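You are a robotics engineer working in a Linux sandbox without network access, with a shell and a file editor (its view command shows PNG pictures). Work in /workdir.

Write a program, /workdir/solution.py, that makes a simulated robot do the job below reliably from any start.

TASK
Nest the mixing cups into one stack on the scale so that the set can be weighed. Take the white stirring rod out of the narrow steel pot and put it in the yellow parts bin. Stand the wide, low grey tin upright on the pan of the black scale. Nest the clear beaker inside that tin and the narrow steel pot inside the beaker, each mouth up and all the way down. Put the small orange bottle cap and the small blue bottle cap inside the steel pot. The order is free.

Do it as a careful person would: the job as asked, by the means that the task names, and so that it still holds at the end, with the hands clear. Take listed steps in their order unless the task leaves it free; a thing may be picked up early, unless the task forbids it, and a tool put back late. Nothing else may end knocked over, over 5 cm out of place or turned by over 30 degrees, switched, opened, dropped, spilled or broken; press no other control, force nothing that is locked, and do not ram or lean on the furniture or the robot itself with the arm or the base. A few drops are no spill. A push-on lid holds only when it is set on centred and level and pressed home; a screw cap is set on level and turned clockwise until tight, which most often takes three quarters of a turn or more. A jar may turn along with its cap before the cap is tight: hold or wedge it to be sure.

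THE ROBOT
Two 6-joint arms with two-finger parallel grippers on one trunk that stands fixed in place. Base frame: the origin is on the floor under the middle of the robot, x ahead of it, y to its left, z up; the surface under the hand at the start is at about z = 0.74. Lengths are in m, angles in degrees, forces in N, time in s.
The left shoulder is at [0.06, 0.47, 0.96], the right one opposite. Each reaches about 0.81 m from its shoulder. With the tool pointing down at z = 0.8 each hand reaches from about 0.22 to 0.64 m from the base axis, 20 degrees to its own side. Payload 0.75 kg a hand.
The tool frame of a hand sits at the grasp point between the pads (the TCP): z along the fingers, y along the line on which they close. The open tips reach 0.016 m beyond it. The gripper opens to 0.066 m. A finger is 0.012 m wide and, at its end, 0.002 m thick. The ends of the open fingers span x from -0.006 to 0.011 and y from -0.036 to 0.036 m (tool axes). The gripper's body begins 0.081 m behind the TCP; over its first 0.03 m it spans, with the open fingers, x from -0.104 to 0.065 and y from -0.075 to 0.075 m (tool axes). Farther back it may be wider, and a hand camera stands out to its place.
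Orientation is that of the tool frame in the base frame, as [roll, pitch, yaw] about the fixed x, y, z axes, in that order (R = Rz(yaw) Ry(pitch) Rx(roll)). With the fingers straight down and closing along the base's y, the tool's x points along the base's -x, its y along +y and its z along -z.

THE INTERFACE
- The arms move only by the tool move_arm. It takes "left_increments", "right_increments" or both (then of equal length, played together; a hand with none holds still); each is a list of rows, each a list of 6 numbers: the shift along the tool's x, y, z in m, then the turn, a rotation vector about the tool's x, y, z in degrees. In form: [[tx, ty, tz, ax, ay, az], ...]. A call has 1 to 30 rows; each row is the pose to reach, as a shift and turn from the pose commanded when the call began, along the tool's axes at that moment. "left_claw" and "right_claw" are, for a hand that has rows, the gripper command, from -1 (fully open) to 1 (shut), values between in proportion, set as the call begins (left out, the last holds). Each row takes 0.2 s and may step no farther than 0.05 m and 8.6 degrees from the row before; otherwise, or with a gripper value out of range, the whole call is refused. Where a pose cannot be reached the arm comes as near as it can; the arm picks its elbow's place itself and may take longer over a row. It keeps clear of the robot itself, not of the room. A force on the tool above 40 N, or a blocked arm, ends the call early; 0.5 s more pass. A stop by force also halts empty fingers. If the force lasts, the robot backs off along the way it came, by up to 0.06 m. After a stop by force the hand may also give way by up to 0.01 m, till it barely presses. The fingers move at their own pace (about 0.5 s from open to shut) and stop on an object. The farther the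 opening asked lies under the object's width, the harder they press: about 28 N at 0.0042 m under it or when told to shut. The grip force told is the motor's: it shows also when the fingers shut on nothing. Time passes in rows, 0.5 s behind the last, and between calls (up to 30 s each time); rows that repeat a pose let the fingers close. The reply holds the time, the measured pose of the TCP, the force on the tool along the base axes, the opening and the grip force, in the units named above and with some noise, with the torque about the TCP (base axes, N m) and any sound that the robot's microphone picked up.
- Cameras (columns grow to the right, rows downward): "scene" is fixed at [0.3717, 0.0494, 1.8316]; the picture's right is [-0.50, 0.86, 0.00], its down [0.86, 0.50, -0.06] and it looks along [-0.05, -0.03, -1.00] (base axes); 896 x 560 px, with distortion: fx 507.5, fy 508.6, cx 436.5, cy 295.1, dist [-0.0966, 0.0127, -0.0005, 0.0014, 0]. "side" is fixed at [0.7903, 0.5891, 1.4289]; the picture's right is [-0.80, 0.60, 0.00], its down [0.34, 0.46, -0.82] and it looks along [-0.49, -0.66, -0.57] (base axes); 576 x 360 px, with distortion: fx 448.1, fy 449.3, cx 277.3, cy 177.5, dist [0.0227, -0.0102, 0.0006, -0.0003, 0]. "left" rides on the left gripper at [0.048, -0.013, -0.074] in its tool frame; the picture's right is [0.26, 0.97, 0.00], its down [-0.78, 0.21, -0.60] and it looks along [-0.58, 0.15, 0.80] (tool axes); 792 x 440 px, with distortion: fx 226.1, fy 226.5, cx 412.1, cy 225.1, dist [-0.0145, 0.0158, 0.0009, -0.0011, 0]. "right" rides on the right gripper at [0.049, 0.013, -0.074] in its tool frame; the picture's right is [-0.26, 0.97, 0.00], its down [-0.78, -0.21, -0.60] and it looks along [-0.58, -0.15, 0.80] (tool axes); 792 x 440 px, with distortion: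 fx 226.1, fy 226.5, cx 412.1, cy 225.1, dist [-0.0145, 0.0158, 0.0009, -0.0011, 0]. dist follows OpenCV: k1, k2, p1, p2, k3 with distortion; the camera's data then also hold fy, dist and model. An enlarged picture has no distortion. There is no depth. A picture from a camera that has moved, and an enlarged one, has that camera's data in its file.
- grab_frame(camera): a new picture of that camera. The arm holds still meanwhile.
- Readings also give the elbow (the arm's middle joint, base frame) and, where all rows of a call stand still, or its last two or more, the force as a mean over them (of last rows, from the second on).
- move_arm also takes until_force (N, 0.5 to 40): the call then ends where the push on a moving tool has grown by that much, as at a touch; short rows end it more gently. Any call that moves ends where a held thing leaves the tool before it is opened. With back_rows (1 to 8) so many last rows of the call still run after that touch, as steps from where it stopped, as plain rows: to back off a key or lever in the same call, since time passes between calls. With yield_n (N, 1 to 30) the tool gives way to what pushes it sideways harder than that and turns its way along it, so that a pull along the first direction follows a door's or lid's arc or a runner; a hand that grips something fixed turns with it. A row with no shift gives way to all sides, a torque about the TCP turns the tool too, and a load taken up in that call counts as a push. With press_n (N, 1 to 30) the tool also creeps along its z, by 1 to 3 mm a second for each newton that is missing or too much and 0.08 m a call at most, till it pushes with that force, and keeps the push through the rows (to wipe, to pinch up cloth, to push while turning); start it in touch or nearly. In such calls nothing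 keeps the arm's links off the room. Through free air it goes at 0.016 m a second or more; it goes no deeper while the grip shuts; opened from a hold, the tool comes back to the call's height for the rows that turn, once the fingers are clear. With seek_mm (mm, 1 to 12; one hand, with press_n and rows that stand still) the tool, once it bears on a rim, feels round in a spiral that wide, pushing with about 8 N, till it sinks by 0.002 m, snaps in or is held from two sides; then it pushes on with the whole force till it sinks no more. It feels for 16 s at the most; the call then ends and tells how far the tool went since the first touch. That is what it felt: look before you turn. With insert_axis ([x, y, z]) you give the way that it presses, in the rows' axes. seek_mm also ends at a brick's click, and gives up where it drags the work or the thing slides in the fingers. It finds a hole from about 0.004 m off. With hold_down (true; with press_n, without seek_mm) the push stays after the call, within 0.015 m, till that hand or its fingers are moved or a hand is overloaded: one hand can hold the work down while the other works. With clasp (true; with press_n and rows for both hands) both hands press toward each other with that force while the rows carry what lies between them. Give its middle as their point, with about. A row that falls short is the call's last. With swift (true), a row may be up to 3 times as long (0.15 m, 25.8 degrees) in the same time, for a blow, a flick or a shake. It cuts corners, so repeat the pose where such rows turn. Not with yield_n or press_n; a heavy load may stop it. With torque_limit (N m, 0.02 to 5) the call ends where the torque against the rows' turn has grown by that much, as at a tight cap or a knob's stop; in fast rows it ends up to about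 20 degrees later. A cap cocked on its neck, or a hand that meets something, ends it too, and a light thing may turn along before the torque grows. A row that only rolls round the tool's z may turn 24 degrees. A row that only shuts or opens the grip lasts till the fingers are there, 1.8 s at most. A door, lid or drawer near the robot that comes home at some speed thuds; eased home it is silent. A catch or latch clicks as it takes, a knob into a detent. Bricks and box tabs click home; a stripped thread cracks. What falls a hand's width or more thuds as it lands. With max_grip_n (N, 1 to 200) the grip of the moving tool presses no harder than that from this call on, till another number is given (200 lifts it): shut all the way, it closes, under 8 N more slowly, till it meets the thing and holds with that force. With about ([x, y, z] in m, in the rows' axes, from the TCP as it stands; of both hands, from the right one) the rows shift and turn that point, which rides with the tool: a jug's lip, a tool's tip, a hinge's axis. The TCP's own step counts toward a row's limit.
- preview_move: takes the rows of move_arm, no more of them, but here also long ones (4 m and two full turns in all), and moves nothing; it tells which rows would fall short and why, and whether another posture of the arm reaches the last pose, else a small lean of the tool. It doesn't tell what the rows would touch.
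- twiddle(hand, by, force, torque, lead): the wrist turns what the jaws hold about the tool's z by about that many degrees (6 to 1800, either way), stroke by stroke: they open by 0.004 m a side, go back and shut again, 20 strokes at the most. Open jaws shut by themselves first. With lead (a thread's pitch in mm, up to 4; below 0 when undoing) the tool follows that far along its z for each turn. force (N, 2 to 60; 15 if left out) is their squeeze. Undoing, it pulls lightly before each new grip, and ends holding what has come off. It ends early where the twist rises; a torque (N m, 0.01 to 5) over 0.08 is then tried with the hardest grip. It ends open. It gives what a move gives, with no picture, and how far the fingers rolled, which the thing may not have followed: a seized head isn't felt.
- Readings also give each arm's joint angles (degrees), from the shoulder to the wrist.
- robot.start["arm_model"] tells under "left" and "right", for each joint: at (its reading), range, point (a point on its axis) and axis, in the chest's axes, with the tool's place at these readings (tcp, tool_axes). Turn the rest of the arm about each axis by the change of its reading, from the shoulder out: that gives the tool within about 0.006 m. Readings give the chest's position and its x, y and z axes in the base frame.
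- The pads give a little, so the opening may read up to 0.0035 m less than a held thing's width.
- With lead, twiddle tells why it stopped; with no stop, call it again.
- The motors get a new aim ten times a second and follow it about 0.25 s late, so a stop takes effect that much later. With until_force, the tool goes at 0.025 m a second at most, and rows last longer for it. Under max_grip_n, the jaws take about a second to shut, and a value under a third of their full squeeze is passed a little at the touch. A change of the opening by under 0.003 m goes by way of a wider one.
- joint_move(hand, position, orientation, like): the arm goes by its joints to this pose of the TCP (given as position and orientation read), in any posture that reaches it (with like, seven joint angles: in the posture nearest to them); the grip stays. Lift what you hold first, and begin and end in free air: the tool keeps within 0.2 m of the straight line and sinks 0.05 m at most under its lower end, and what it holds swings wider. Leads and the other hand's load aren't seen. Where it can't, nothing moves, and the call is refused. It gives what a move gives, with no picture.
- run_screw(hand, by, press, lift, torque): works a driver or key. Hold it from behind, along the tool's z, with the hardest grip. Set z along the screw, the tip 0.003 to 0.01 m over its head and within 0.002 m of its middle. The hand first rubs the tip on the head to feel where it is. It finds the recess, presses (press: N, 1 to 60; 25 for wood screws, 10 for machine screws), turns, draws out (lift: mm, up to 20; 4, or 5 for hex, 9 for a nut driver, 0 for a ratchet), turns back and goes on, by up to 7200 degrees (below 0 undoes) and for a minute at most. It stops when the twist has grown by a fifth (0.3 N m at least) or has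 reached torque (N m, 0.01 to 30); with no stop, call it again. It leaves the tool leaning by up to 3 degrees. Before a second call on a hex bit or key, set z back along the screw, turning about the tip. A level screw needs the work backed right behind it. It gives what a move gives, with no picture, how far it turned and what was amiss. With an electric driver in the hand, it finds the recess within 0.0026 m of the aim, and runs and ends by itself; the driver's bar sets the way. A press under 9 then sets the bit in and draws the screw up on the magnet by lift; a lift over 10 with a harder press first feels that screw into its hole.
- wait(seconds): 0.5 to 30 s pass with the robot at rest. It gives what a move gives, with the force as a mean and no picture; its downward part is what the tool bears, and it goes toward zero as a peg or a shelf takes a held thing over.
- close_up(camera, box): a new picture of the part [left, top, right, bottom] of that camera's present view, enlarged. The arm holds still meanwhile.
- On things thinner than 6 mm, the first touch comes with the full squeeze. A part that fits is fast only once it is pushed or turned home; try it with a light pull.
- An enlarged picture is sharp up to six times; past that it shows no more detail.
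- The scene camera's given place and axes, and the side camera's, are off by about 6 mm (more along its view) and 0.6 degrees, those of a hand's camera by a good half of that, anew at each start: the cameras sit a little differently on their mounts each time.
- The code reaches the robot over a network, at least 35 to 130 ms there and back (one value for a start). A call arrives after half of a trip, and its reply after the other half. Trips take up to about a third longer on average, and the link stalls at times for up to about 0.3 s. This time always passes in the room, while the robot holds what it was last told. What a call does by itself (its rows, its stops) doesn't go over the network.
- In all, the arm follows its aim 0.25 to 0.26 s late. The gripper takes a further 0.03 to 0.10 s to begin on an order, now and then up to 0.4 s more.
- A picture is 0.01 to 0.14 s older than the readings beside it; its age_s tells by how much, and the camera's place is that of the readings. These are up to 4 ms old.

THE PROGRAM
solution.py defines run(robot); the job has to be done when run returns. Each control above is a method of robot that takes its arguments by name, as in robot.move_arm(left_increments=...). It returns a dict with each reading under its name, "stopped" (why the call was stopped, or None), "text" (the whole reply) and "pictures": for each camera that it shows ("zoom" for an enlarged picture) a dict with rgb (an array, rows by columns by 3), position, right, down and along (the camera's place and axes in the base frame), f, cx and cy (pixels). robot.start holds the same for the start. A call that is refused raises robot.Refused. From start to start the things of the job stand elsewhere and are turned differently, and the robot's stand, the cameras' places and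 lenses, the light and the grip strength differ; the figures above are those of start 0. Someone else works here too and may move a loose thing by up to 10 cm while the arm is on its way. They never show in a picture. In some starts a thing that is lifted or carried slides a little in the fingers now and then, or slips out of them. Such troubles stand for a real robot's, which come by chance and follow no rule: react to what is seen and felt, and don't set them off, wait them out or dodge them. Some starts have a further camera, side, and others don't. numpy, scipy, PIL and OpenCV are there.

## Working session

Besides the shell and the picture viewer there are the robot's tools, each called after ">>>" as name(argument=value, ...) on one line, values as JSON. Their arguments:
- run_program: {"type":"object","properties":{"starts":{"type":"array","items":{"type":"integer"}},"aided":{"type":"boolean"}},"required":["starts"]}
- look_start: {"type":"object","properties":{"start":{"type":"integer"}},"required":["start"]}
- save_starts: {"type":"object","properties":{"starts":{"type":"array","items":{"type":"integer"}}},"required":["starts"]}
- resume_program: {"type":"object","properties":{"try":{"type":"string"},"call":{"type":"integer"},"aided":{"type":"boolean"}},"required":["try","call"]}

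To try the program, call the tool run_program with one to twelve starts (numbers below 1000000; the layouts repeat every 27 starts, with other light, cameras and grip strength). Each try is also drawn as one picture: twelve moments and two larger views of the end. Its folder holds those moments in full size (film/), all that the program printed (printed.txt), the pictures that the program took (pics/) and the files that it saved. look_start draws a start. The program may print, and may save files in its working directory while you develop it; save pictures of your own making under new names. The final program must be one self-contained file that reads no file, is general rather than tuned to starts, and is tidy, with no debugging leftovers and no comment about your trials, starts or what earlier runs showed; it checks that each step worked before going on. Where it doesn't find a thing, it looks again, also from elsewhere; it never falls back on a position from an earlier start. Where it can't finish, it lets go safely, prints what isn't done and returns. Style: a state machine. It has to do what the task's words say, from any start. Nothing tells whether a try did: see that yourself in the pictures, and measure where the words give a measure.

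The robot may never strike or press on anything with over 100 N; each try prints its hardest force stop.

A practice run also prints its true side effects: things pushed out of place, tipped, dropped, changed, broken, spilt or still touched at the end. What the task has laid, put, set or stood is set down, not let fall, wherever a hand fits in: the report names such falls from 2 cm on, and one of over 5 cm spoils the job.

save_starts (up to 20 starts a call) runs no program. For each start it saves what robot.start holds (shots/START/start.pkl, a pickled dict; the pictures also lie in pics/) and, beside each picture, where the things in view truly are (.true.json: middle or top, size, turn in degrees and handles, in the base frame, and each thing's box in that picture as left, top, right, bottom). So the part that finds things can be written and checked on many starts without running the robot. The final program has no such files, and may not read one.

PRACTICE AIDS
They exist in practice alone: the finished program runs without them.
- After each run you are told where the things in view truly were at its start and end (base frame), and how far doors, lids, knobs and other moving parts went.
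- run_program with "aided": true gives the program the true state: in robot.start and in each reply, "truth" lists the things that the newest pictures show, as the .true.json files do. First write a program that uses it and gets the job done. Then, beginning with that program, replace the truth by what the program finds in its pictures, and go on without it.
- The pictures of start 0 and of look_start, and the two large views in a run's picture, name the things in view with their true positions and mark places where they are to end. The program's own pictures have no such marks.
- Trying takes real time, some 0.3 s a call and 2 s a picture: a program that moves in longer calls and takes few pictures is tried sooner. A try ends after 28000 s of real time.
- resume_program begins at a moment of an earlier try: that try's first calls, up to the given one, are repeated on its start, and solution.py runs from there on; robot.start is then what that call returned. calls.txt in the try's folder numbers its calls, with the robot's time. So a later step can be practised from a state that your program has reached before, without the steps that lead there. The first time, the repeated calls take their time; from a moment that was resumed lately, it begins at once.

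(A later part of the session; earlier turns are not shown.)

```bash
cd /workdir && cat things.py
```

```text
from kin import *
BENCH = 0.74
AREA = np.array([[0.19, -0.52], [0.68, 0.44]])
WARMTH = (0.5, 0.2, -0.7)
VESSELS = ("tin", "beaker", "pot")
CAPS = ("blue cap", "orange cap")
HOST = {"rod": "bin", "tin": "scale", "beaker": "tin", "blue cap": "pot", "orange cap": "pot", "pot": "beaker"}


def scale_wire():
    """The scale's top and its display, from the middle of its pan."""
    parts = []
    for quarter, (x, y) in enumerate([(0.074, 0.067), (-0.11, 0.067), (-0.11, -0.067), (0.074, -0.067)]):
        parts.append(arc(0.018, 0, quarter * np.pi / 2, (quarter + 1) * np.pi / 2, 4) + [x, y, 0, 0, 0, 0, 0])
    parts += [segment((-0.11, y, 0), (0.074, y, 0), 22) for y in (-0.085, 0.085)]
    parts += [segment((x, -0.067, 0), (x, 0.067, 0), 16) for x in (-0.128, 0.092)]
    parts += [segment((x, -0.03, 0), (x, 0.03, 0), 8) for x in (-0.118, -0.092)]
    parts += [segment((-0.118, y, 0), (-0.092, y, 0), 4) for y in (-0.03, 0.03)]
    return Wire(parts, 0.085)


SHAPES = {
    "scale": scale_wire(),
    "bin": Block(np.vstack([box_corners((-0.116, 0.116), (-0.075, 0.075), [0]),
                            box_corners((-0.112, 0.112), (-0.069, 0.069), [-0.125])]), 0.1, WARMTH),
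    "rod": Block(box_corners((-0.079, 0.079), (-0.006, 0.006), (-0.0025, 0.0025)), 0.03),
    "tin": Cylinder([(0.045, -0.0005), (0.043, 0)], (0.044, 0.04), 0.06, 0.7, floor=(0.037, -0.057)),
    "beaker": Cylinder([(0.0355, -0.0005), (0.0337, -0.0005)], (0.0353, 0.0353), 0.095, 0.2),
    "pot": Cylinder([(0.032, 0), (0.029, 0)], (0.032, 0.03), 0.08, 0.7),
    **{cap: Cylinder([(0.018, -0.0005)], (0.018, 0.018), 0.016, 1.0, WARMTH) for cap in CAPS},
}
HEIGHT = {"scale": 0.018, "bin": 0.125, "rod": 0.0025, **{name: SHAPES[name].height for name in VESSELS + CAPS}}
FLOOR_DEPTH = {"scale": 0.0, "bin": 0.121, "tin": 0.056, "beaker": 0.091, "pot": 0.076}
ROD_LEAN = math.radians(30)
# The tapered pot's rim over the beaker's: where it gets snug, and where it is all the way down.
SNUG_RISE, HOME_RISE = 0.02, HEIGHT["pot"] - FLOOR_DEPTH["beaker"]
STACKING = ("scale", "bin") + VESSELS + CAPS + ("rod",)


def nest(rise):
    return Nest(SHAPES["beaker"], SHAPES["pot"], rise)


def level_grid(low, high, step, z):
    x, y = np.meshgrid(np.arange(low[0], high[0], step), np.arange(low[1], high[1], step), indexing="ij")
    return np.stack([x, y, np.full_like(x, z)], -1)


def bench_white(view):
    """The colour of the bare bench in a picture."""
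    pixels = view.project(level_grid((0.3, -0.4), (0.65, 0.4), 0.005, BENCH))
    colours = view.sample(view.rgb, pixels)[view.shows(pixels)].astype(float)
    colours = colours[np.ptp(colours, axis=1) <= np.percentile(np.ptp(colours, axis=1), 80)]
    return np.median(colours[colours.sum(1) >= np.percentile(colours.sum(1), 40)], 0)


def colour_mask(view, name, white):
    """Where a picture has the colour of the bin or of a cap."""
    red, green, blue = cv2.split(cv2.GaussianBlur(np.float32(view.rgb / white), (0, 0), 0.8))
    warmth = (red - blue) / (red + green + blue + 0.15)
    hue = (green - blue) / np.where(np.abs(red - blue) > 1e-3, red - blue, 1e-3)
    if name == "blue cap":
        return warmth < -0.07
    return (warmth > 0.1) & (hue > 0.35) & ((hue > 0.655) if name == "bin" else (hue < 0.67))


def blobs(view, mask, z):
    """The patches of a mask that lie over the work area, largest first: their places on a level and their areas."""
    _, _, stats, middles = cv2.connectedComponentsWithStats(np.uint8(mask & (view.hidden == 0)))
    found = []
    for index in 1 + np.argsort(-stats[1:, cv2.CC_STAT_AREA])[:60]:
        place = view.on_level(middles[index], z)
        if (AREA[0] < place[:2]).all() and (place[:2] < AREA[1]).all() and view.depth(place) > 0:
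            found.append((place, stats[index, cv2.CC_STAT_AREA] * view.pixel_size(place) ** 2))
    return found


def candidates(view, shape, z, attitudes, count, low=AREA[0], high=AREA[1]):
    """The likeliest poses of a shape whose origin lies on a level, by a coarse sweep over part of the bench."""
    step = shape.size / 12
    shrink = 2 ** int(np.clip(round(math.log2(step / abs(view.pixel_size(np.r_[(low + high) / 2, z])))), 0, 3))
    tile = level_grid((-0.08, -0.08), (0.08, 0.08), step, 0).reshape(-1, 3)
    places, scores, turned = [], [], []
    for middle in level_grid(low + 0.08, high + 0.07, 0.16, z).reshape(-1, 3):
        for axes in attitudes if view.depth(middle) > 0.05 else ():
            score = sweep(view, shape, Pose(middle, axes), np.c_[tile, 0 * tile], shrink)
            best = best_apart(tile, score, 3, 0.4 * shape.size)
            places += list(middle + tile[best])
            scores += list(score[best])
            turned += [axes] * len(best)
    facing = np.array([axes[:, 0] + axes[:, 2] for axes in turned]) * 0.4 * shape.size
    return [Pose(places[i], turned[i])
            for i in best_apart(np.c_[places, facing], np.array(scores), count, 0.5 * shape.size)]


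def whiteness(view, white, points):
    """How bright a picture is at some points of space, as a share of the bench's brightness."""
    return (view.sample(view.rgb, view.project(points)) / white).min(-1)


def leaning_rod(pot, azimuth):
    """The pose of the rod as it rests across the pot; its x axis points to its upper end."""
    axes = about_up(azimuth) @ turn([0, ROD_LEAN - np.pi / 2, 0]) @ turn([np.pi / 2, 0, 0])
    return Pose(pot.centre + about_up(azimuth) @ [0.019, 0, -0.004], axes)


def lying_stripes(view, z, count):
    """The likeliest poses of the rod lying on a level: bright stripes of its width and length."""
    step, middle = 0.002, np.r_[AREA.mean(0), z]
    grid = level_grid((-0.52, -0.52), (0.52, 0.52), step, 0)
    tone = np.log(view.rgb[..., 2] + np.float32(8))
    found = []
    for angle in np.radians(np.arange(0, 180, 3)):
        places = middle + grid @ about_up(angle).T
        pixels = view.project(places)
        strip = cv2.blur(view.sample(tone, pixels), (2, 9))
        ridge = strip - np.maximum(np.roll(strip, 5, 1), np.roll(strip, -5, 1))
        ridge *= view.shows(pixels) & ((AREA[0] < places[..., :2]) & (places[..., :2] < AREA[1])).all(-1)
        ridge = np.clip(ridge, -0.05, 0.25)
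        body = np.sort([np.roll(ridge, k, 0) for k in range(-32, 33, 8)], 0)[:5].mean(0)
        body -= np.maximum(np.maximum(np.roll(ridge, 48, 0), np.roll(ridge, -48, 0)), 0)
        best = np.unravel_index(body.argmax(), body.shape)
        found.append(Pose(places[best], about_up(angle)))
        found[-1].score = body[best]
    return [found[i] for i in best_apart(np.array([pose.centre for pose in found]),
                                         np.array([pose.score for pose in found]), count, 0.03)]


class Bench:
    """What is known of the things: a pose for each one that was last seen, in the scene camera's frame."""

    def __init__(self):
        self.at = {}
        self.potted = set()
        self.rise, self.rise_doubt, self.seated = SNUG_RISE, 0.01, False
        self.ground = np.empty((0, 2), np.float32)

    def local(self, name, points):
        return (points - self.at[name].centre) @ self.at[name].axes

    def beyond(self, name, points):
        """How far points lie outside the ground plan of a thing."""
        shape, local = SHAPES[name], self.local(name, points)[..., :2]
        if isinstance(shape, Cylinder):
            return np.linalg.norm(local, axis=-1) - shape.radius
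        out = np.maximum(shape.corners[:, :2].min(0) - local, local - shape.corners[:, :2].max(0))
        return np.linalg.norm(np.maximum(out, 0), axis=-1) + np.minimum(out.max(-1), 0)

    def clearance(self, points, ignored):
        """The least distance from some points to the things; below zero inside one."""
        least = 1.0
        for name, pose in self.at.items():
            if name in ignored:
                continue
            if name == "rod":
                local = self.local(name, points)
                gaps = np.hypot(np.maximum(np.abs(local[:, 0]) - 0.08, 0), np.linalg.norm(local[:, 1:], axis=1)) - 0.006
            else:
                side, above = self.beyond(name, points), points[:, 2] - pose.centre[2]
                gaps = np.hypot(np.maximum(side, 0), np.maximum(above, 0)) + np.minimum(np.maximum(side, above), 0)
            least = min(least, gaps.min())
        return least

    def outside(self, points):
        """How far points lie outside the part of the bench that the things have stood on."""
        sides = np.roll(self.ground, -1, 0) - self.ground
        normals = unit(np.c_[sides[:, 1], -sides[:, 0]])
        return ((points[..., None, :2] - self.ground) * normals).sum(-1).max(-1)

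    def carrier(self, name, place):
        """The innermost thing that a thing at this place stands on or in, if any."""
        under = [other for other in STACKING[:STACKING.index(name)]
                 if other in FLOOR_DEPTH and other in self.at and self.beyond(other, place) < -0.005]
        return under[-1] if under else None

    def with_contents(self, name):
        """A thing and all that it carries."""
        return [name] + [other for other in STACKING[STACKING.index(name) + 1:]
                         if other in self.at and self.beyond(name, self.at[other].centre) < -0.005]

    def relocate(self, name, top):
        shift = top - self.at[name].centre
        for other in self.with_contents(name):
            self.at[other] = Pose(self.at[other].centre + shift, self.at[other].axes)

    def rest_height(self, name, place):
        """The height of a thing's origin when it rests at this place."""
        under = self.carrier(name, place)
        if (name, under) == ("pot", "beaker"):
            return self.at[under].centre[2] + self.rise
        return HEIGHT[name] + (self.at[under].centre[2] - FLOOR_DEPTH[under] if under else BENCH)

    def settle(self, view, name, pose):
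        """Keep a found pose, slid along the line of sight to where the thing can rest."""
        pixel = view.project(pose.centre)
        place = view.on_level(pixel, BENCH + HEIGHT[name])
        self.at[name] = Pose(view.on_level(pixel, self.rest_height(name, place)), pose.axes)
        plan = np.float32(self.at[name].points(SHAPES[name].corners)[:, :2])
        self.ground = cv2.convexHull(np.vstack([self.ground, plan]))[:, 0]

    def is_in(self, name, host):
        return name in self.at and host in self.at and self.carrier(name, self.at[name].centre) == host

    def is_done(self, name):
        if not self.is_in(name, HOST[name]):
            return False
        if name == "tin":
            return np.abs(self.local("scale", self.at[name].centre)[:2]).max() < 0.028
        return name != "pot" or self.seated

    def mouth(self, name):
        """The height of a thing's top, or of the top of the vessel around it if that is higher."""
        around = self.carrier(name, self.at[name].centre)
        return max(self.at[other].centre[2] for other in (name, around) if other)

    def is_nest(self, name):
        return name == "beaker" and self.is_in("pot", "beaker")

    def shape(self, name):
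        return nest(self.rise) if self.is_nest(name) else SHAPES[name]

    def fit(self, view, name, shift, lean):
        """Find a thing near its known pose; of a pot that is not yet seated, measure the rise as well."""
        known = self.at[name]
        if not self.is_nest(name) or self.seated:
            return locate(view, self.shape(name), known, shift, lean)
        beaker = locate(view, SHAPES["beaker"], known, shift, lean)
        both = locate(view, nest(self.rise), known, shift, lean)
        pot = locate(view, SHAPES["pot"], Pose(known.centre + self.rise * UP), np.add(shift, [0, 0, self.rise_doubt]), lean)
        rises = np.arange(max(self.rise - self.rise_doubt, HOME_RISE), self.rise + self.rise_doubt, 0.001)
        fits = [(polish(view, nest(rise), start, known, shift, lean), rise) for rise in rises
                for start in (beaker, both, Pose(pot.centre - rise * pot.axis, pot.axes))]
        found, rise = max(fits, key=lambda fit: fit[0].score)
        if found.support > 0.5:
            self.rise = rise
        return found

    def expect_rise(self, low, high):
        self.rise, self.rise_doubt = (low + high) / 2, (high - low) / 2

    def missing(self):
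        return [name for name in SHAPES if name not in self.at]

    @staticmethod
    def around(shape, pose, margin):
        """Points that frame a thing for an enlarged picture."""
        corners = pose.points(shape.corners)
        return np.vstack([corners + margin * step for step in np.vstack([np.eye(3), -np.eye(3)])])

    def confirm(self, view, name):
        """Look for the scale or the bin near its known pose."""
        found = locate(view, SHAPES[name], self.at[name], [0.02, 0.02, 0.005], yaw=6)
        if found.support > 0.55 and found.seen > 0.25:
            self.settle(view, name, found)
            return True
        return False

    def has_moved(self, view, name):
        """Whether what a picture shows of the scale or the bin belies its known pose."""
        known = self.at[name]
        found = locate(view, SHAPES[name], known, [0.02, 0.02, 0.005], yaw=6)
        shift = view.on_level(view.project(found.centre), known.centre[2]) - known.centre
        return found.seen > 0.1 and (found.support < 0.45 or np.linalg.norm(shift) > 0.012)

    def survey(self, camera, afresh):
        """Find things with a camera, which gives a picture, enlarged to some points if asked.

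        With `afresh` every known place is doubted; otherwise only the missing things are looked for.
        """
        view = camera()
        white = bench_white(view)
        before = dict(self.at) if afresh else {}
        for name, find in (("scale", self.find_scale), ("bin", self.find_bin)):
            if name in before and not self.confirm(view, name):
                del self.at[name]
            if name not in self.at:
                find(view, white)
        for name in VESSELS + CAPS + ("rod",) if afresh else ():
            self.at.pop(name, None)
        self.find_vessels(camera, view, before)
        for name in CAPS:
            if name not in self.at:
                self.find_cap(camera, view, white, name)
        for find in (self.find_rod_in_bin, self.find_rod_in_pot, self.find_lying_rod):
            if "rod" not in self.at:
                find(camera, view, white)
        if "pot" in self.at and "beaker" in self.at and not self.is_in("pot", "beaker"):
            self.rise, self.rise_doubt, self.seated = SNUG_RISE, 0.01, False

    def find_scale(self, view, _):
        shape, turns = SHAPES["scale"], [about_up(angle) for angle in np.radians(np.arange(-40, 41, 8))]
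        found = best_of(locate(view, shape, pose, [0.008, 0.008, 0.008], yaw=6)
                        for pose in candidates(view, shape, BENCH + HEIGHT["scale"], turns, 3))
        if found.support > 0.55 and found.seen > 0.5:
            self.settle(view, "scale", found)

    def find_bin(self, view, white):
        shape, turns = SHAPES["bin"], [about_up(angle) for angle in np.radians(np.arange(0, 180, 8))]
        top = BENCH + HEIGHT["bin"]
        found = best_of(locate(view, shape, pose, [0.01, 0.01, 0.004], yaw=6)
                        for place, area in blobs(view, colour_mask(view, "bin", white), top - 0.05)[:1] if area > 0.008
                        for pose in candidates(view, shape, top, turns, 2, place[:2] - 0.08, place[:2] + 0.07))
        if found and found.support > 0.5:
            self.settle(view, "bin", found)

    def fit_upright(self, view, name, place):
        """The best fit of an upright thing that is seen near a place."""
        pixel = view.project(place)
        guess = Pose(view.on_level(pixel, self.rest_height(name, place)))
        return locate(view, SHAPES[name], guess, [0.012, 0.012, 0.02])

    def find_vessels(self, camera, view, before):
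        """Each one where it was, then anywhere on the bench, then in or around one of the others."""
        def try_at(place, names, least):
            zoom = camera(self.around(SHAPES["tin"], Pose(place), 0.025))
            fits = {name: self.fit_upright(zoom, name, place) for name in names}
            name = max(fits, key=lambda key: fits[key].score)
            if fits[name].score > least:
                self.settle(zoom, name, fits[name])

        def lacking():
            return [name for name in VESSELS if name not in self.at]

        for name in lacking():
            if name in before:
                try_at(before[name].centre, [name], 0.55)
        tried = []
        for name in lacking():
            for guess in candidates(view, SHAPES[name], BENCH + HEIGHT[name], [np.eye(3)], 6) if name in lacking() else ():
                taken = any(self.beyond(other, guess.centre) < 0 for other in VESSELS if other in self.at)
                if name in lacking() and not taken and all(np.linalg.norm(guess.centre[:2] - p) > 0.008 for p in tried):
                    tried.append(guess.centre[:2])
                    try_at(guess.centre, lacking(), 0.6)
        for name in lacking():
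            for other in reversed(VESSELS):
                if other in self.at and name not in self.at:
                    try_at(self.at[other].centre, [name], 0.7)
        for name in VESSELS:
            if name in self.at:
                self.settle(view, name, self.at[name])

    def find_cap(self, camera, view, white, name):
        """In the open, or else in the pot, where it need be seen only once."""
        patches = blobs(view, colour_mask(view, name, white), BENCH + HEIGHT[name])
        sized = sorted((abs(math.log(area / 0.0011)), index) for index, (_, area) in enumerate(patches))
        for place in [patches[index][0] for misfit, index in sized[:3] if misfit < 1.2]:
            if self.carrier(name, place) != "pot":
                zoom = camera(self.around(SHAPES[name], Pose(place), 0.025))
                found = self.fit_upright(zoom, name, place)
                if found.support > 0.55 and coloured_part(zoom, name, white, found, 0.015) > 0.7:
                    self.potted.discard(name)
                    return self.settle(zoom, name, found)
        if "pot" in self.at and name not in self.potted:
            self.peer_into_pot(camera(self.around(SHAPES["pot"], self.at["pot"], 0.01)), white, name)
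        if "pot" in self.at and name in self.potted:
            self.put_on_floor(name, "pot")

    def peer_into_pot(self, view, white, name):
        if coloured_part(view, name, white, self.at["pot"], 0.025) > 0.05:
            self.potted.add(name)

    def put_on_floor(self, name, host):
        self.at[name] = Pose(self.at[host].centre - (FLOOR_DEPTH[host] - HEIGHT[name]) * UP, self.at[host].axes)

    def find_rod_in_bin(self, camera, _, white):
        """A long pale streak on the yellow floor."""
        if "bin" in self.at:
            zoom, inside = camera(self.around(SHAPES["bin"], self.at["bin"], 0)), self.at["bin"]
            floor = inside.points(level_grid((-0.105, -0.062), (0.105, 0.062), 0.001, -FLOOR_DEPTH["bin"]))
            pixels = zoom.project(floor)
            shown = zoom.shows(pixels) & (self.beyond("bin", zoom.on_level(pixels, inside.centre[2])) < -0.012)
            red, _, blue = cv2.split(cv2.blur(np.float32(zoom.sample(zoom.rgb, pixels) / white), (2, 2)))
            paleness = (blue + 0.02) / (red + 0.02)
            pale = shown & (paleness > np.median(paleness[shown]) + 0.2) if shown.any() else shown
            for streak in cv2.findContours(np.uint8(pale), cv2.RETR_EXTERNAL, cv2.CHAIN_APPROX_NONE)[0]:
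                width, length = sorted(cv2.minAreaRect(streak)[1])
                if length > 50 and 2 < width < 20:
                    self.put_on_floor("rod", "bin")

    def find_rod_in_pot(self, camera, _, white):
        """Leaning across the pot with its white end up."""
        shape = SHAPES["rod"]
        if "pot" in self.at:
            zoom = camera(self.around(SHAPES["pot"], self.at["pot"], 0.05))
            rests = [leaning_rod(self.at["pot"], azimuth) for azimuth in np.radians(np.arange(0, 360, 3))]
            fits = [refine(zoom, shape, rest, rest, np.repeat([0.002, 0.03], 3), [3, 2.5, 2, 1.5, 1.5]) for rest in rests]
            end = segment((0.066, 0, 0), (0.079, 0, 0), 6)[:, :3]
            found = best_of(fit for fit in fits if whiteness(zoom, white, fit.points(end)).max() > 1.0)
            if found and found.score > 0.45:
                self.at["rod"] = found

    def find_lying_rod(self, camera, view, white):
        """Flat or on its edge: a white bar that is paler than what lies beside it and beyond both its ends."""
        shape = SHAPES["rod"]
        lines = [segment((first, y, 0), (last, y, 0), 20)[:, :3] for first, last, y in (
            (-0.07, 0.07, 0), (0.087, 0.1, 0), (-0.087, -0.1, 0), (-0.07, 0.07, 0.012), (-0.07, 0.07, -0.012))]
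        for guess in lying_stripes(view, BENCH + 0.008, 6):
            zoom = camera(self.around(shape, guess, 0.025))
            found = best_of(locate(zoom, shape, Pose(guess.centre, guess.axes @ turn([roll, 0, 0])), [0.012, 0.012, 0.015], yaw=4)
                            for roll in (0, np.pi / 2))
            flat = Pose(found.centre, about_up(math.atan2(found.axes[1, 0], found.axes[0, 0])))
            on, *off = [np.median(whiteness(zoom, white, flat.points(line))) for line in lines]
            if found.support > 0.5 and on > max(0.9, 1.05 * max(off)):
                self.settle(zoom, "rod", flat)
                return


def coloured_part(view, name, white, pose, radius):
    """The share of a disc about a pose that has the colour of a thing."""
    disc = np.vstack([arc(radius * part, 0, 0, 2 * np.pi, int(40 * part))[:, :3] for part in (0.2, 0.4, 0.6, 0.8, 1)])
    pixels = view.project(pose.points(disc))
    shown = view.shows(pixels)
    return view.sample(np.float32(colour_mask(view, name, white)), pixels)[shown].sum() / max(shown.sum(), 1)
```

```bash
cd /workdir && cat plan.py
```

```text
from things import *
from collections import Counter, namedtuple

# How a thing is gripped: the opening before, the fingers' distance from its axis, their depth under its top,
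# the widths that show a good hold, and the opening that lets it go.
Grip = namedtuple("Grip", "opening wall depth widths release")
GRIPS = {
    "rod": Grip(0.04, 0.0, 0.007, (0.001, 0.014), 0.02),
    "tin": Grip(0.034, 0.0432, 0.015, (0.0005, 0.008), 0.012),
    "beaker": Grip(0.034, 0.0345, 0.015, (0.0005, 0.008), 0.012),
    "pot": Grip(0.03, 0.03, 0.011, (0.0005, 0.008), 0.009),
    "nest": Grip(0.034, 0.032, 0.024, (0.002, 0.014), 0.018),
    "ledge": Grip(0.022, 0.0335, 0.0025, (0.001, 0.0058), 0.012),
    **{cap: Grip(0.056, 0.0, 0.009, (0.032, 0.039), 0.04) for cap in CAPS},
}
HOVER = 0.01


def gripper_points(opening):
    """Points all over the underside of a gripper, from between its tips."""
    body = [box_corners(np.linspace(*xs, 4), np.linspace(*ys, 7), [-back]) for xs, ys, back in BODY]
    hulls = finger_hulls(opening)
    blades = [hull[:4] + part * (hull[4:8] - hull[:4]) for hull in hulls[::2] for part in (0.25, 0.5, 0.75)]
    return np.vstack(body + hulls + blades)


def tilt_cost(tilt):
    return max(tilt - 12, 0) ** 2 / 100 + max(12 - tilt, 0) / 30


def ceiling(hand, place, axes):
    """The point over a place from which a hand comes down to it: as high as it easily reaches."""
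    lifts = [lift for lift in np.arange(0, 1.04 - place[2], 0.01) if hand.stretch(place + lift * UP, axes) < STRETCH - 0.012]
    return place + max(lifts, default=0) * UP


class Transfer:
    """One way to take a round thing somewhere: the hand, its tilt and yaw, and the side of the wall it pinches."""

    def __init__(self, bench, name, host, target, hand, tilt, yaw, side):
        self.bench, self.name, self.host, self.target = bench, name, host, target
        self.hand, self.tilt, self.yaw, self.side = hand, tilt, math.radians(yaw), side
        self.grip, self.source = GRIPS["nest" if bench.is_nest(name) else name], bench.at[name]
        self.key = name, hand.name, yaw, side

    def attitude(self, tip):
        return pointing(self.hand.heading(tip) + self.yaw, self.tilt)

    def pose(self, top):
        """The tool's pose when the thing's top is at a place."""
        offset = [0.6 * self.grip.depth * math.tan(math.radians(self.tilt)), self.side * self.grip.wall, -self.grip.depth]
        tip = top
        for _ in range(3):
            tip = top + about_up(self.hand.heading(tip) + self.yaw) @ offset
        return tip, self.attitude(tip)

    def pick_pose(self):
        return self.pose(self.source.centre)

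    def look_pose(self):
        tip, axes = self.pose(self.source.centre + (self.grip.depth + 0.06) * UP)
        tip = tip + (0.02 + 0.001 * max(self.tilt - 20, 0)) * unit(axes[:, 0] * [1, 1, 0])
        return tip, self.attitude(tip)

    def near_pose(self):
        return self.pose(self.source.centre + (self.grip.depth + 0.015) * UP)

    def hover(self):
        """Where the thing's top is just before it goes down."""
        mouth = self.bench.mouth(self.host) if self.host else self.target[2] - HEIGHT[self.name]
        return np.r_[self.target[:2], mouth + HEIGHT[self.name] + HOVER]

    def aside(self, part):
        """A place beside the hover from which the camera looks past the thing at its host."""
        out, across, _ = about_up(self.hand.heading(self.target) + self.yaw).T
        side = -self.side or math.copysign(1, (self.source.centre - self.target) @ across)
        gap = SHAPES[self.host].radius + SHAPES[self.name].radius + 0.014
        return self.hover() + part * (side * gap * across - np.clip(0.0026 * (self.tilt - 8), 0, 0.065) * out)

    def stations(self):
        """The places at which the camera looks for the host: the farthest free one first, the hover last."""
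        if self.host not in VESSELS:
            return [self.hover()]
        ignored = self.bench.with_contents(self.name) + [self.host]
        free = [part for part in (1, 0.85, 0.7, 0.55)
                if self.bench.clearance(self.aside(part) + SHAPES[self.name].corners, ignored) > 0.022]
        return [self.aside(part) for part in free[:1] + [0.4, 0]]

    def stops(self):
        return [self.look_pose(), self.pick_pose(), self.pose(self.hover()), self.pose(self.target)]

    def posture_cost(self):
        usual_side = 1 if self.hand.name == "right" else -1
        return tilt_cost(self.tilt) + 4 * abs(self.yaw) + 0.6 * (self.side == -usual_side)

    def cost(self):
        """How awkward this way is: reach, posture, nearness to other things and reach over unknown ground."""
        stops = self.stops()
        spare = STRETCH - max(self.hand.stretch(*stop) for stop in stops)
        if spare < 0.004:
            return math.inf
        cost = self.posture_cost() + (max(0.03 - spare, 0) / 0.015) ** 2
        carried = self.bench.with_contents(self.name)
        for (tip, axes), opening, under in ((stops[1], self.grip.opening, self.bench.carrier(self.name, self.source.centre)),
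                                            (stops[-1], self.grip.release, self.host)):
            points = tip + gripper_points(opening) @ axes.T
            around = self.bench.with_contents(under) + [self.bench.carrier(under, self.bench.at[under].centre)] if under else []
            cost += 400 * max(0.016 - self.bench.clearance(points, carried + around), 0)
            cost += 12 * max(self.bench.outside(points[points[:, 0] > tip[0] - 0.03]).max(), 0)
        return cost

    def is_possible(self):
        try:
            self.hand.path(self.hand.tip, self.hand.joints(), self.stops(), 0.06)
        except Blocked:
            return False
        lowest = self.pick_pose(), self.stops()[-1]
        tip, axes = min(lowest, key=lambda pose: pose[0][0])
        return self.hand.clears_robot(tip - [0.005, 0, 0.005], axes)


class Push(Transfer):
    """One way to press the pot home in the beaker: first with spread fingers, then with one fingertip on its rim."""

    def __init__(self, bench, hand, tilt, side):
        super().__init__(bench, "beaker", None, bench.at["beaker"].centre, hand, tilt, 0, side)
        self.grip, self.key = GRIPS["ledge"], ("push", hand.name, side)

    def middle_pose(self, height, back=0.0):
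        """The tool's pose with its tips so high over the beaker's rim, on its axis or short of it."""
        tip = self.target + about_up(self.hand.heading(self.target)) @ [0.002 - back, 0, height]
        return tip, self.attitude(tip)


class RodTransfer(Transfer):
    """One way to take the rod by an end and lay it in the bin, its free end first."""

    SLOPE = 15

    def __init__(self, bench, hand, end, roll, heading):
        self.bench, self.name, self.host, self.hand = bench, "rod", "bin", hand
        self.grip, self.source = GRIPS["rod"], bench.at["rod"]
        self.along, self.roll = end * self.source.axes[:, 0], roll
        self.azimuth = math.atan2(self.along[1], self.along[0])
        self.tilt = math.degrees(math.asin(self.along[2])) - self.SLOPE
        self.heading = heading + math.atan2(*bench.at["bin"].axes[1::-1, 0])
        self.skewness = abs(math.sin(heading))
        self.leans = bench.is_in("rod", "pot")
        self.key = "rod", hand.name, end, roll

    def pick_pose(self):
        axes = pointing(self.azimuth, self.tilt, self.roll)
        return self.source.centre + 0.062 * self.along + (self.grip.depth if self.leans else 0) * axes[:, 2], axes

    def look_pose(self):
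        tip, axes = self.pick_pose()
        if self.leans:
            return tip - 0.06 * unit(self.along * [1, 1, 0]) + 0.04 * UP, pointing(self.azimuth, 22, self.roll)
        return tip + 0.07 * UP, axes

    def near_pose(self):
        tip, axes = self.pick_pose()
        return tip - 0.03 * axes[:, 2], axes

    def lifted_pose(self):
        tip, axes = self.pick_pose()
        return tip + (0.021 * unit(self.along * [1, 1, 0]) + 0.095 * UP if self.leans else 0.04 * UP), axes

    def lay_pose(self, lift=0.0):
        """Upright in the bin, as deep as the gripper's body clears its rim."""
        tip = self.bench.at["bin"].centre + about_up(self.heading) @ [0.056, 0, lift - 0.088]
        return tip, pointing(self.heading, 0, self.roll)

    def stops(self):
        return [self.look_pose(), self.pick_pose(), self.lifted_pose(), self.lay_pose(0.155), self.lay_pose()]

    def posture_cost(self):
        yaws = [(heading + math.radians(self.roll) - self.hand.heading(tip) + np.pi) % (2 * np.pi) - np.pi
                for heading, (tip, _) in ((self.azimuth, self.pick_pose()), (self.heading, self.lay_pose()))]
        return 0.3 * abs(yaws[0]) + 0.3 * abs(yaws[1] - yaws[0]) + self.skewness + self.roll / 90


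class Planner:
    """Chooses the next transfer. The pot goes into the beaker on the bench, where the arms are not stretched."""

    ORDER = ("rod", "tin") + CAPS + ("pot", "beaker")
    RELAY_COST = 2.5

    def __init__(self, bench, hands):
        self.bench, self.hands = bench, hands
        self.failures, self.goal = Counter(), None

    def note_failure(self, transfer):
        self.failures.update([transfer.key, self.goal])

    def is_open(self, name):
        """Whether a thing is still to be put in its place, and that is still worth a try."""
        bench = self.bench
        return name in bench.at and HOST[name] in bench.at and not bench.is_done(name) and self.failures[name] < 7

    def is_ready(self, name):
        if name == "beaker":
            return self.bench.is_done("tin") and not self.is_open("pot")
        return name not in CAPS + ("pot",) or not self.bench.is_in("rod", "pot")

    def next(self):
        for self.goal in self.ORDER:
            transfer = self.is_open(self.goal) and self.is_ready(self.goal) and self.step_toward(self.goal)
            if transfer:
                return transfer
        return None

    def step_toward(self, name):
        bench = self.bench
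        if name == "rod":
            return self.best(self.rod_ways())[1]
        if name in ("tin", "pot") and bench.is_in("beaker", "tin"):
            spots = self.spots("beaker", bench.at["tin"].centre)
            return self.best([way for spot in spots for way in self.ways("beaker", spot)])[1]
        if name == "pot" and bench.is_in("pot", "beaker"):
            return self.best([Push(bench, hand, tilt, side) for hand in self.hands
                              for tilt in range(4, 33, 2) for side in (1, -1)])[1]
        return self.round_transfer(name)

    def price(self, way):
        return way.cost() + 1.2 * self.failures[way.key]

    def best(self, ways):
        """The cheapest way that the arm can follow, with its cost."""
        priced = sorted(((self.price(way), way) for way in ways), key=lambda pair: pair[0])
        return next((pair for pair in priced[:40] if pair[0] < 30 and pair[1].is_possible()), (math.inf, None))

    def rod_ways(self):
        ends = (1,) if self.bench.is_in("rod", "pot") else (1, -1)
        return [RodTransfer(self.bench, hand, end, roll, math.radians(half + off)) for hand in self.hands
                for end in ends for roll in (0, 180) for half in (0, 180) for off in (-30, -15, 0, 15, 30)]

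    def ways(self, name, spot=None):
        """All ways to take a thing to its host, or else to a spot of the bench."""
        host, target = (HOST[name], self.target(name)) if spot is None else (None, spot)
        return [Transfer(self.bench, name, host, target, hand, tilt, yaw, side) for hand in self.hands
                for tilt in range(0, 41, 2) for yaw in (0, -15, 15, -30, 30) for side in ((0,) if name in CAPS else (1, -1))]

    def target(self, name):
        """Where a thing's top is when it is let go at its host."""
        top = self.bench.at[HOST[name]].centre
        if name in CAPS:
            return np.r_[top[:2], self.bench.mouth("pot") + GRIPS[name].depth - 0.007]
        if name == "pot":
            return top + SNUG_RISE * UP
        if name == "tin":
            toward = np.array([(hand.chain.shoulder + hand.bias - top) * [1, 1, 0] for hand in self.hands])
            reach = np.linalg.norm(toward, axis=1).min()
            top = top + unit(toward.sum(0)) * np.clip(reach - 0.61, 0, 0.014)
        return top + (HEIGHT[name] - FLOOR_DEPTH[HOST[name]]) * UP

    def round_transfer(self, name):
        """Straight to the host, or first to a spot of the bench from which that is much easier.

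        For the pot, it may be the beaker that goes to such a spot.
        """
        bench = self.bench
        cost, choice = self.best(self.ways(name))
        if cost < self.RELAY_COST + 1.5:
            return choice
        for mover, other in [("beaker", "pot"), ("pot", "beaker")] if name == "pot" else [(name, HOST[name])]:
            for spot in self.spots(mover, bench.at[other].centre):
                ways, before = self.ways(mover, spot), dict(bench.at)
                bench.relocate(mover, spot)
                rest = min(map(self.price, self.ways(name))) + self.RELAY_COST * (2 if (name, mover) == ("pot", "pot") else 1)
                bench.at = before
                first_cost, first = self.best(ways) if rest < cost else (math.inf, None)
                if first_cost + rest < cost:
                    cost, choice = first_cost + rest, first
        return choice

    def spots(self, name, target):
        """Free places on the bench for a thing, those first that need the least reach on its way to a target."""
        bench, radius = self.bench, SHAPES[name].radius
        grid = level_grid(*AREA, 0.01, BENCH + HEIGHT[name]).reshape(-1, 3)
        gaps = np.min([bench.beyond(other, grid) - radius - (0.02 if other == "scale" else 0.03)
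                       for other in bench.at if other not in bench.with_contents(name)], 0)
        grid = grid[(gaps > 0) & (bench.outside(grid) < -0.014)]

        def strain(end):
            reach = [np.maximum(*(np.linalg.norm((place - hand.chain.shoulder - hand.bias)[..., :2], axis=-1)
                                  for place in (grid, end))) for hand in self.hands]
            return np.maximum(np.min(reach, 0) - 0.54, 0) ** 2

        merit = -strain(bench.at[name].centre) - strain(target) - 0.002 * np.linalg.norm(grid - bench.at[name].centre, axis=1)
        return [grid[index] for index in best_apart(grid, merit, 6, 0.025)] if len(grid) else []
```

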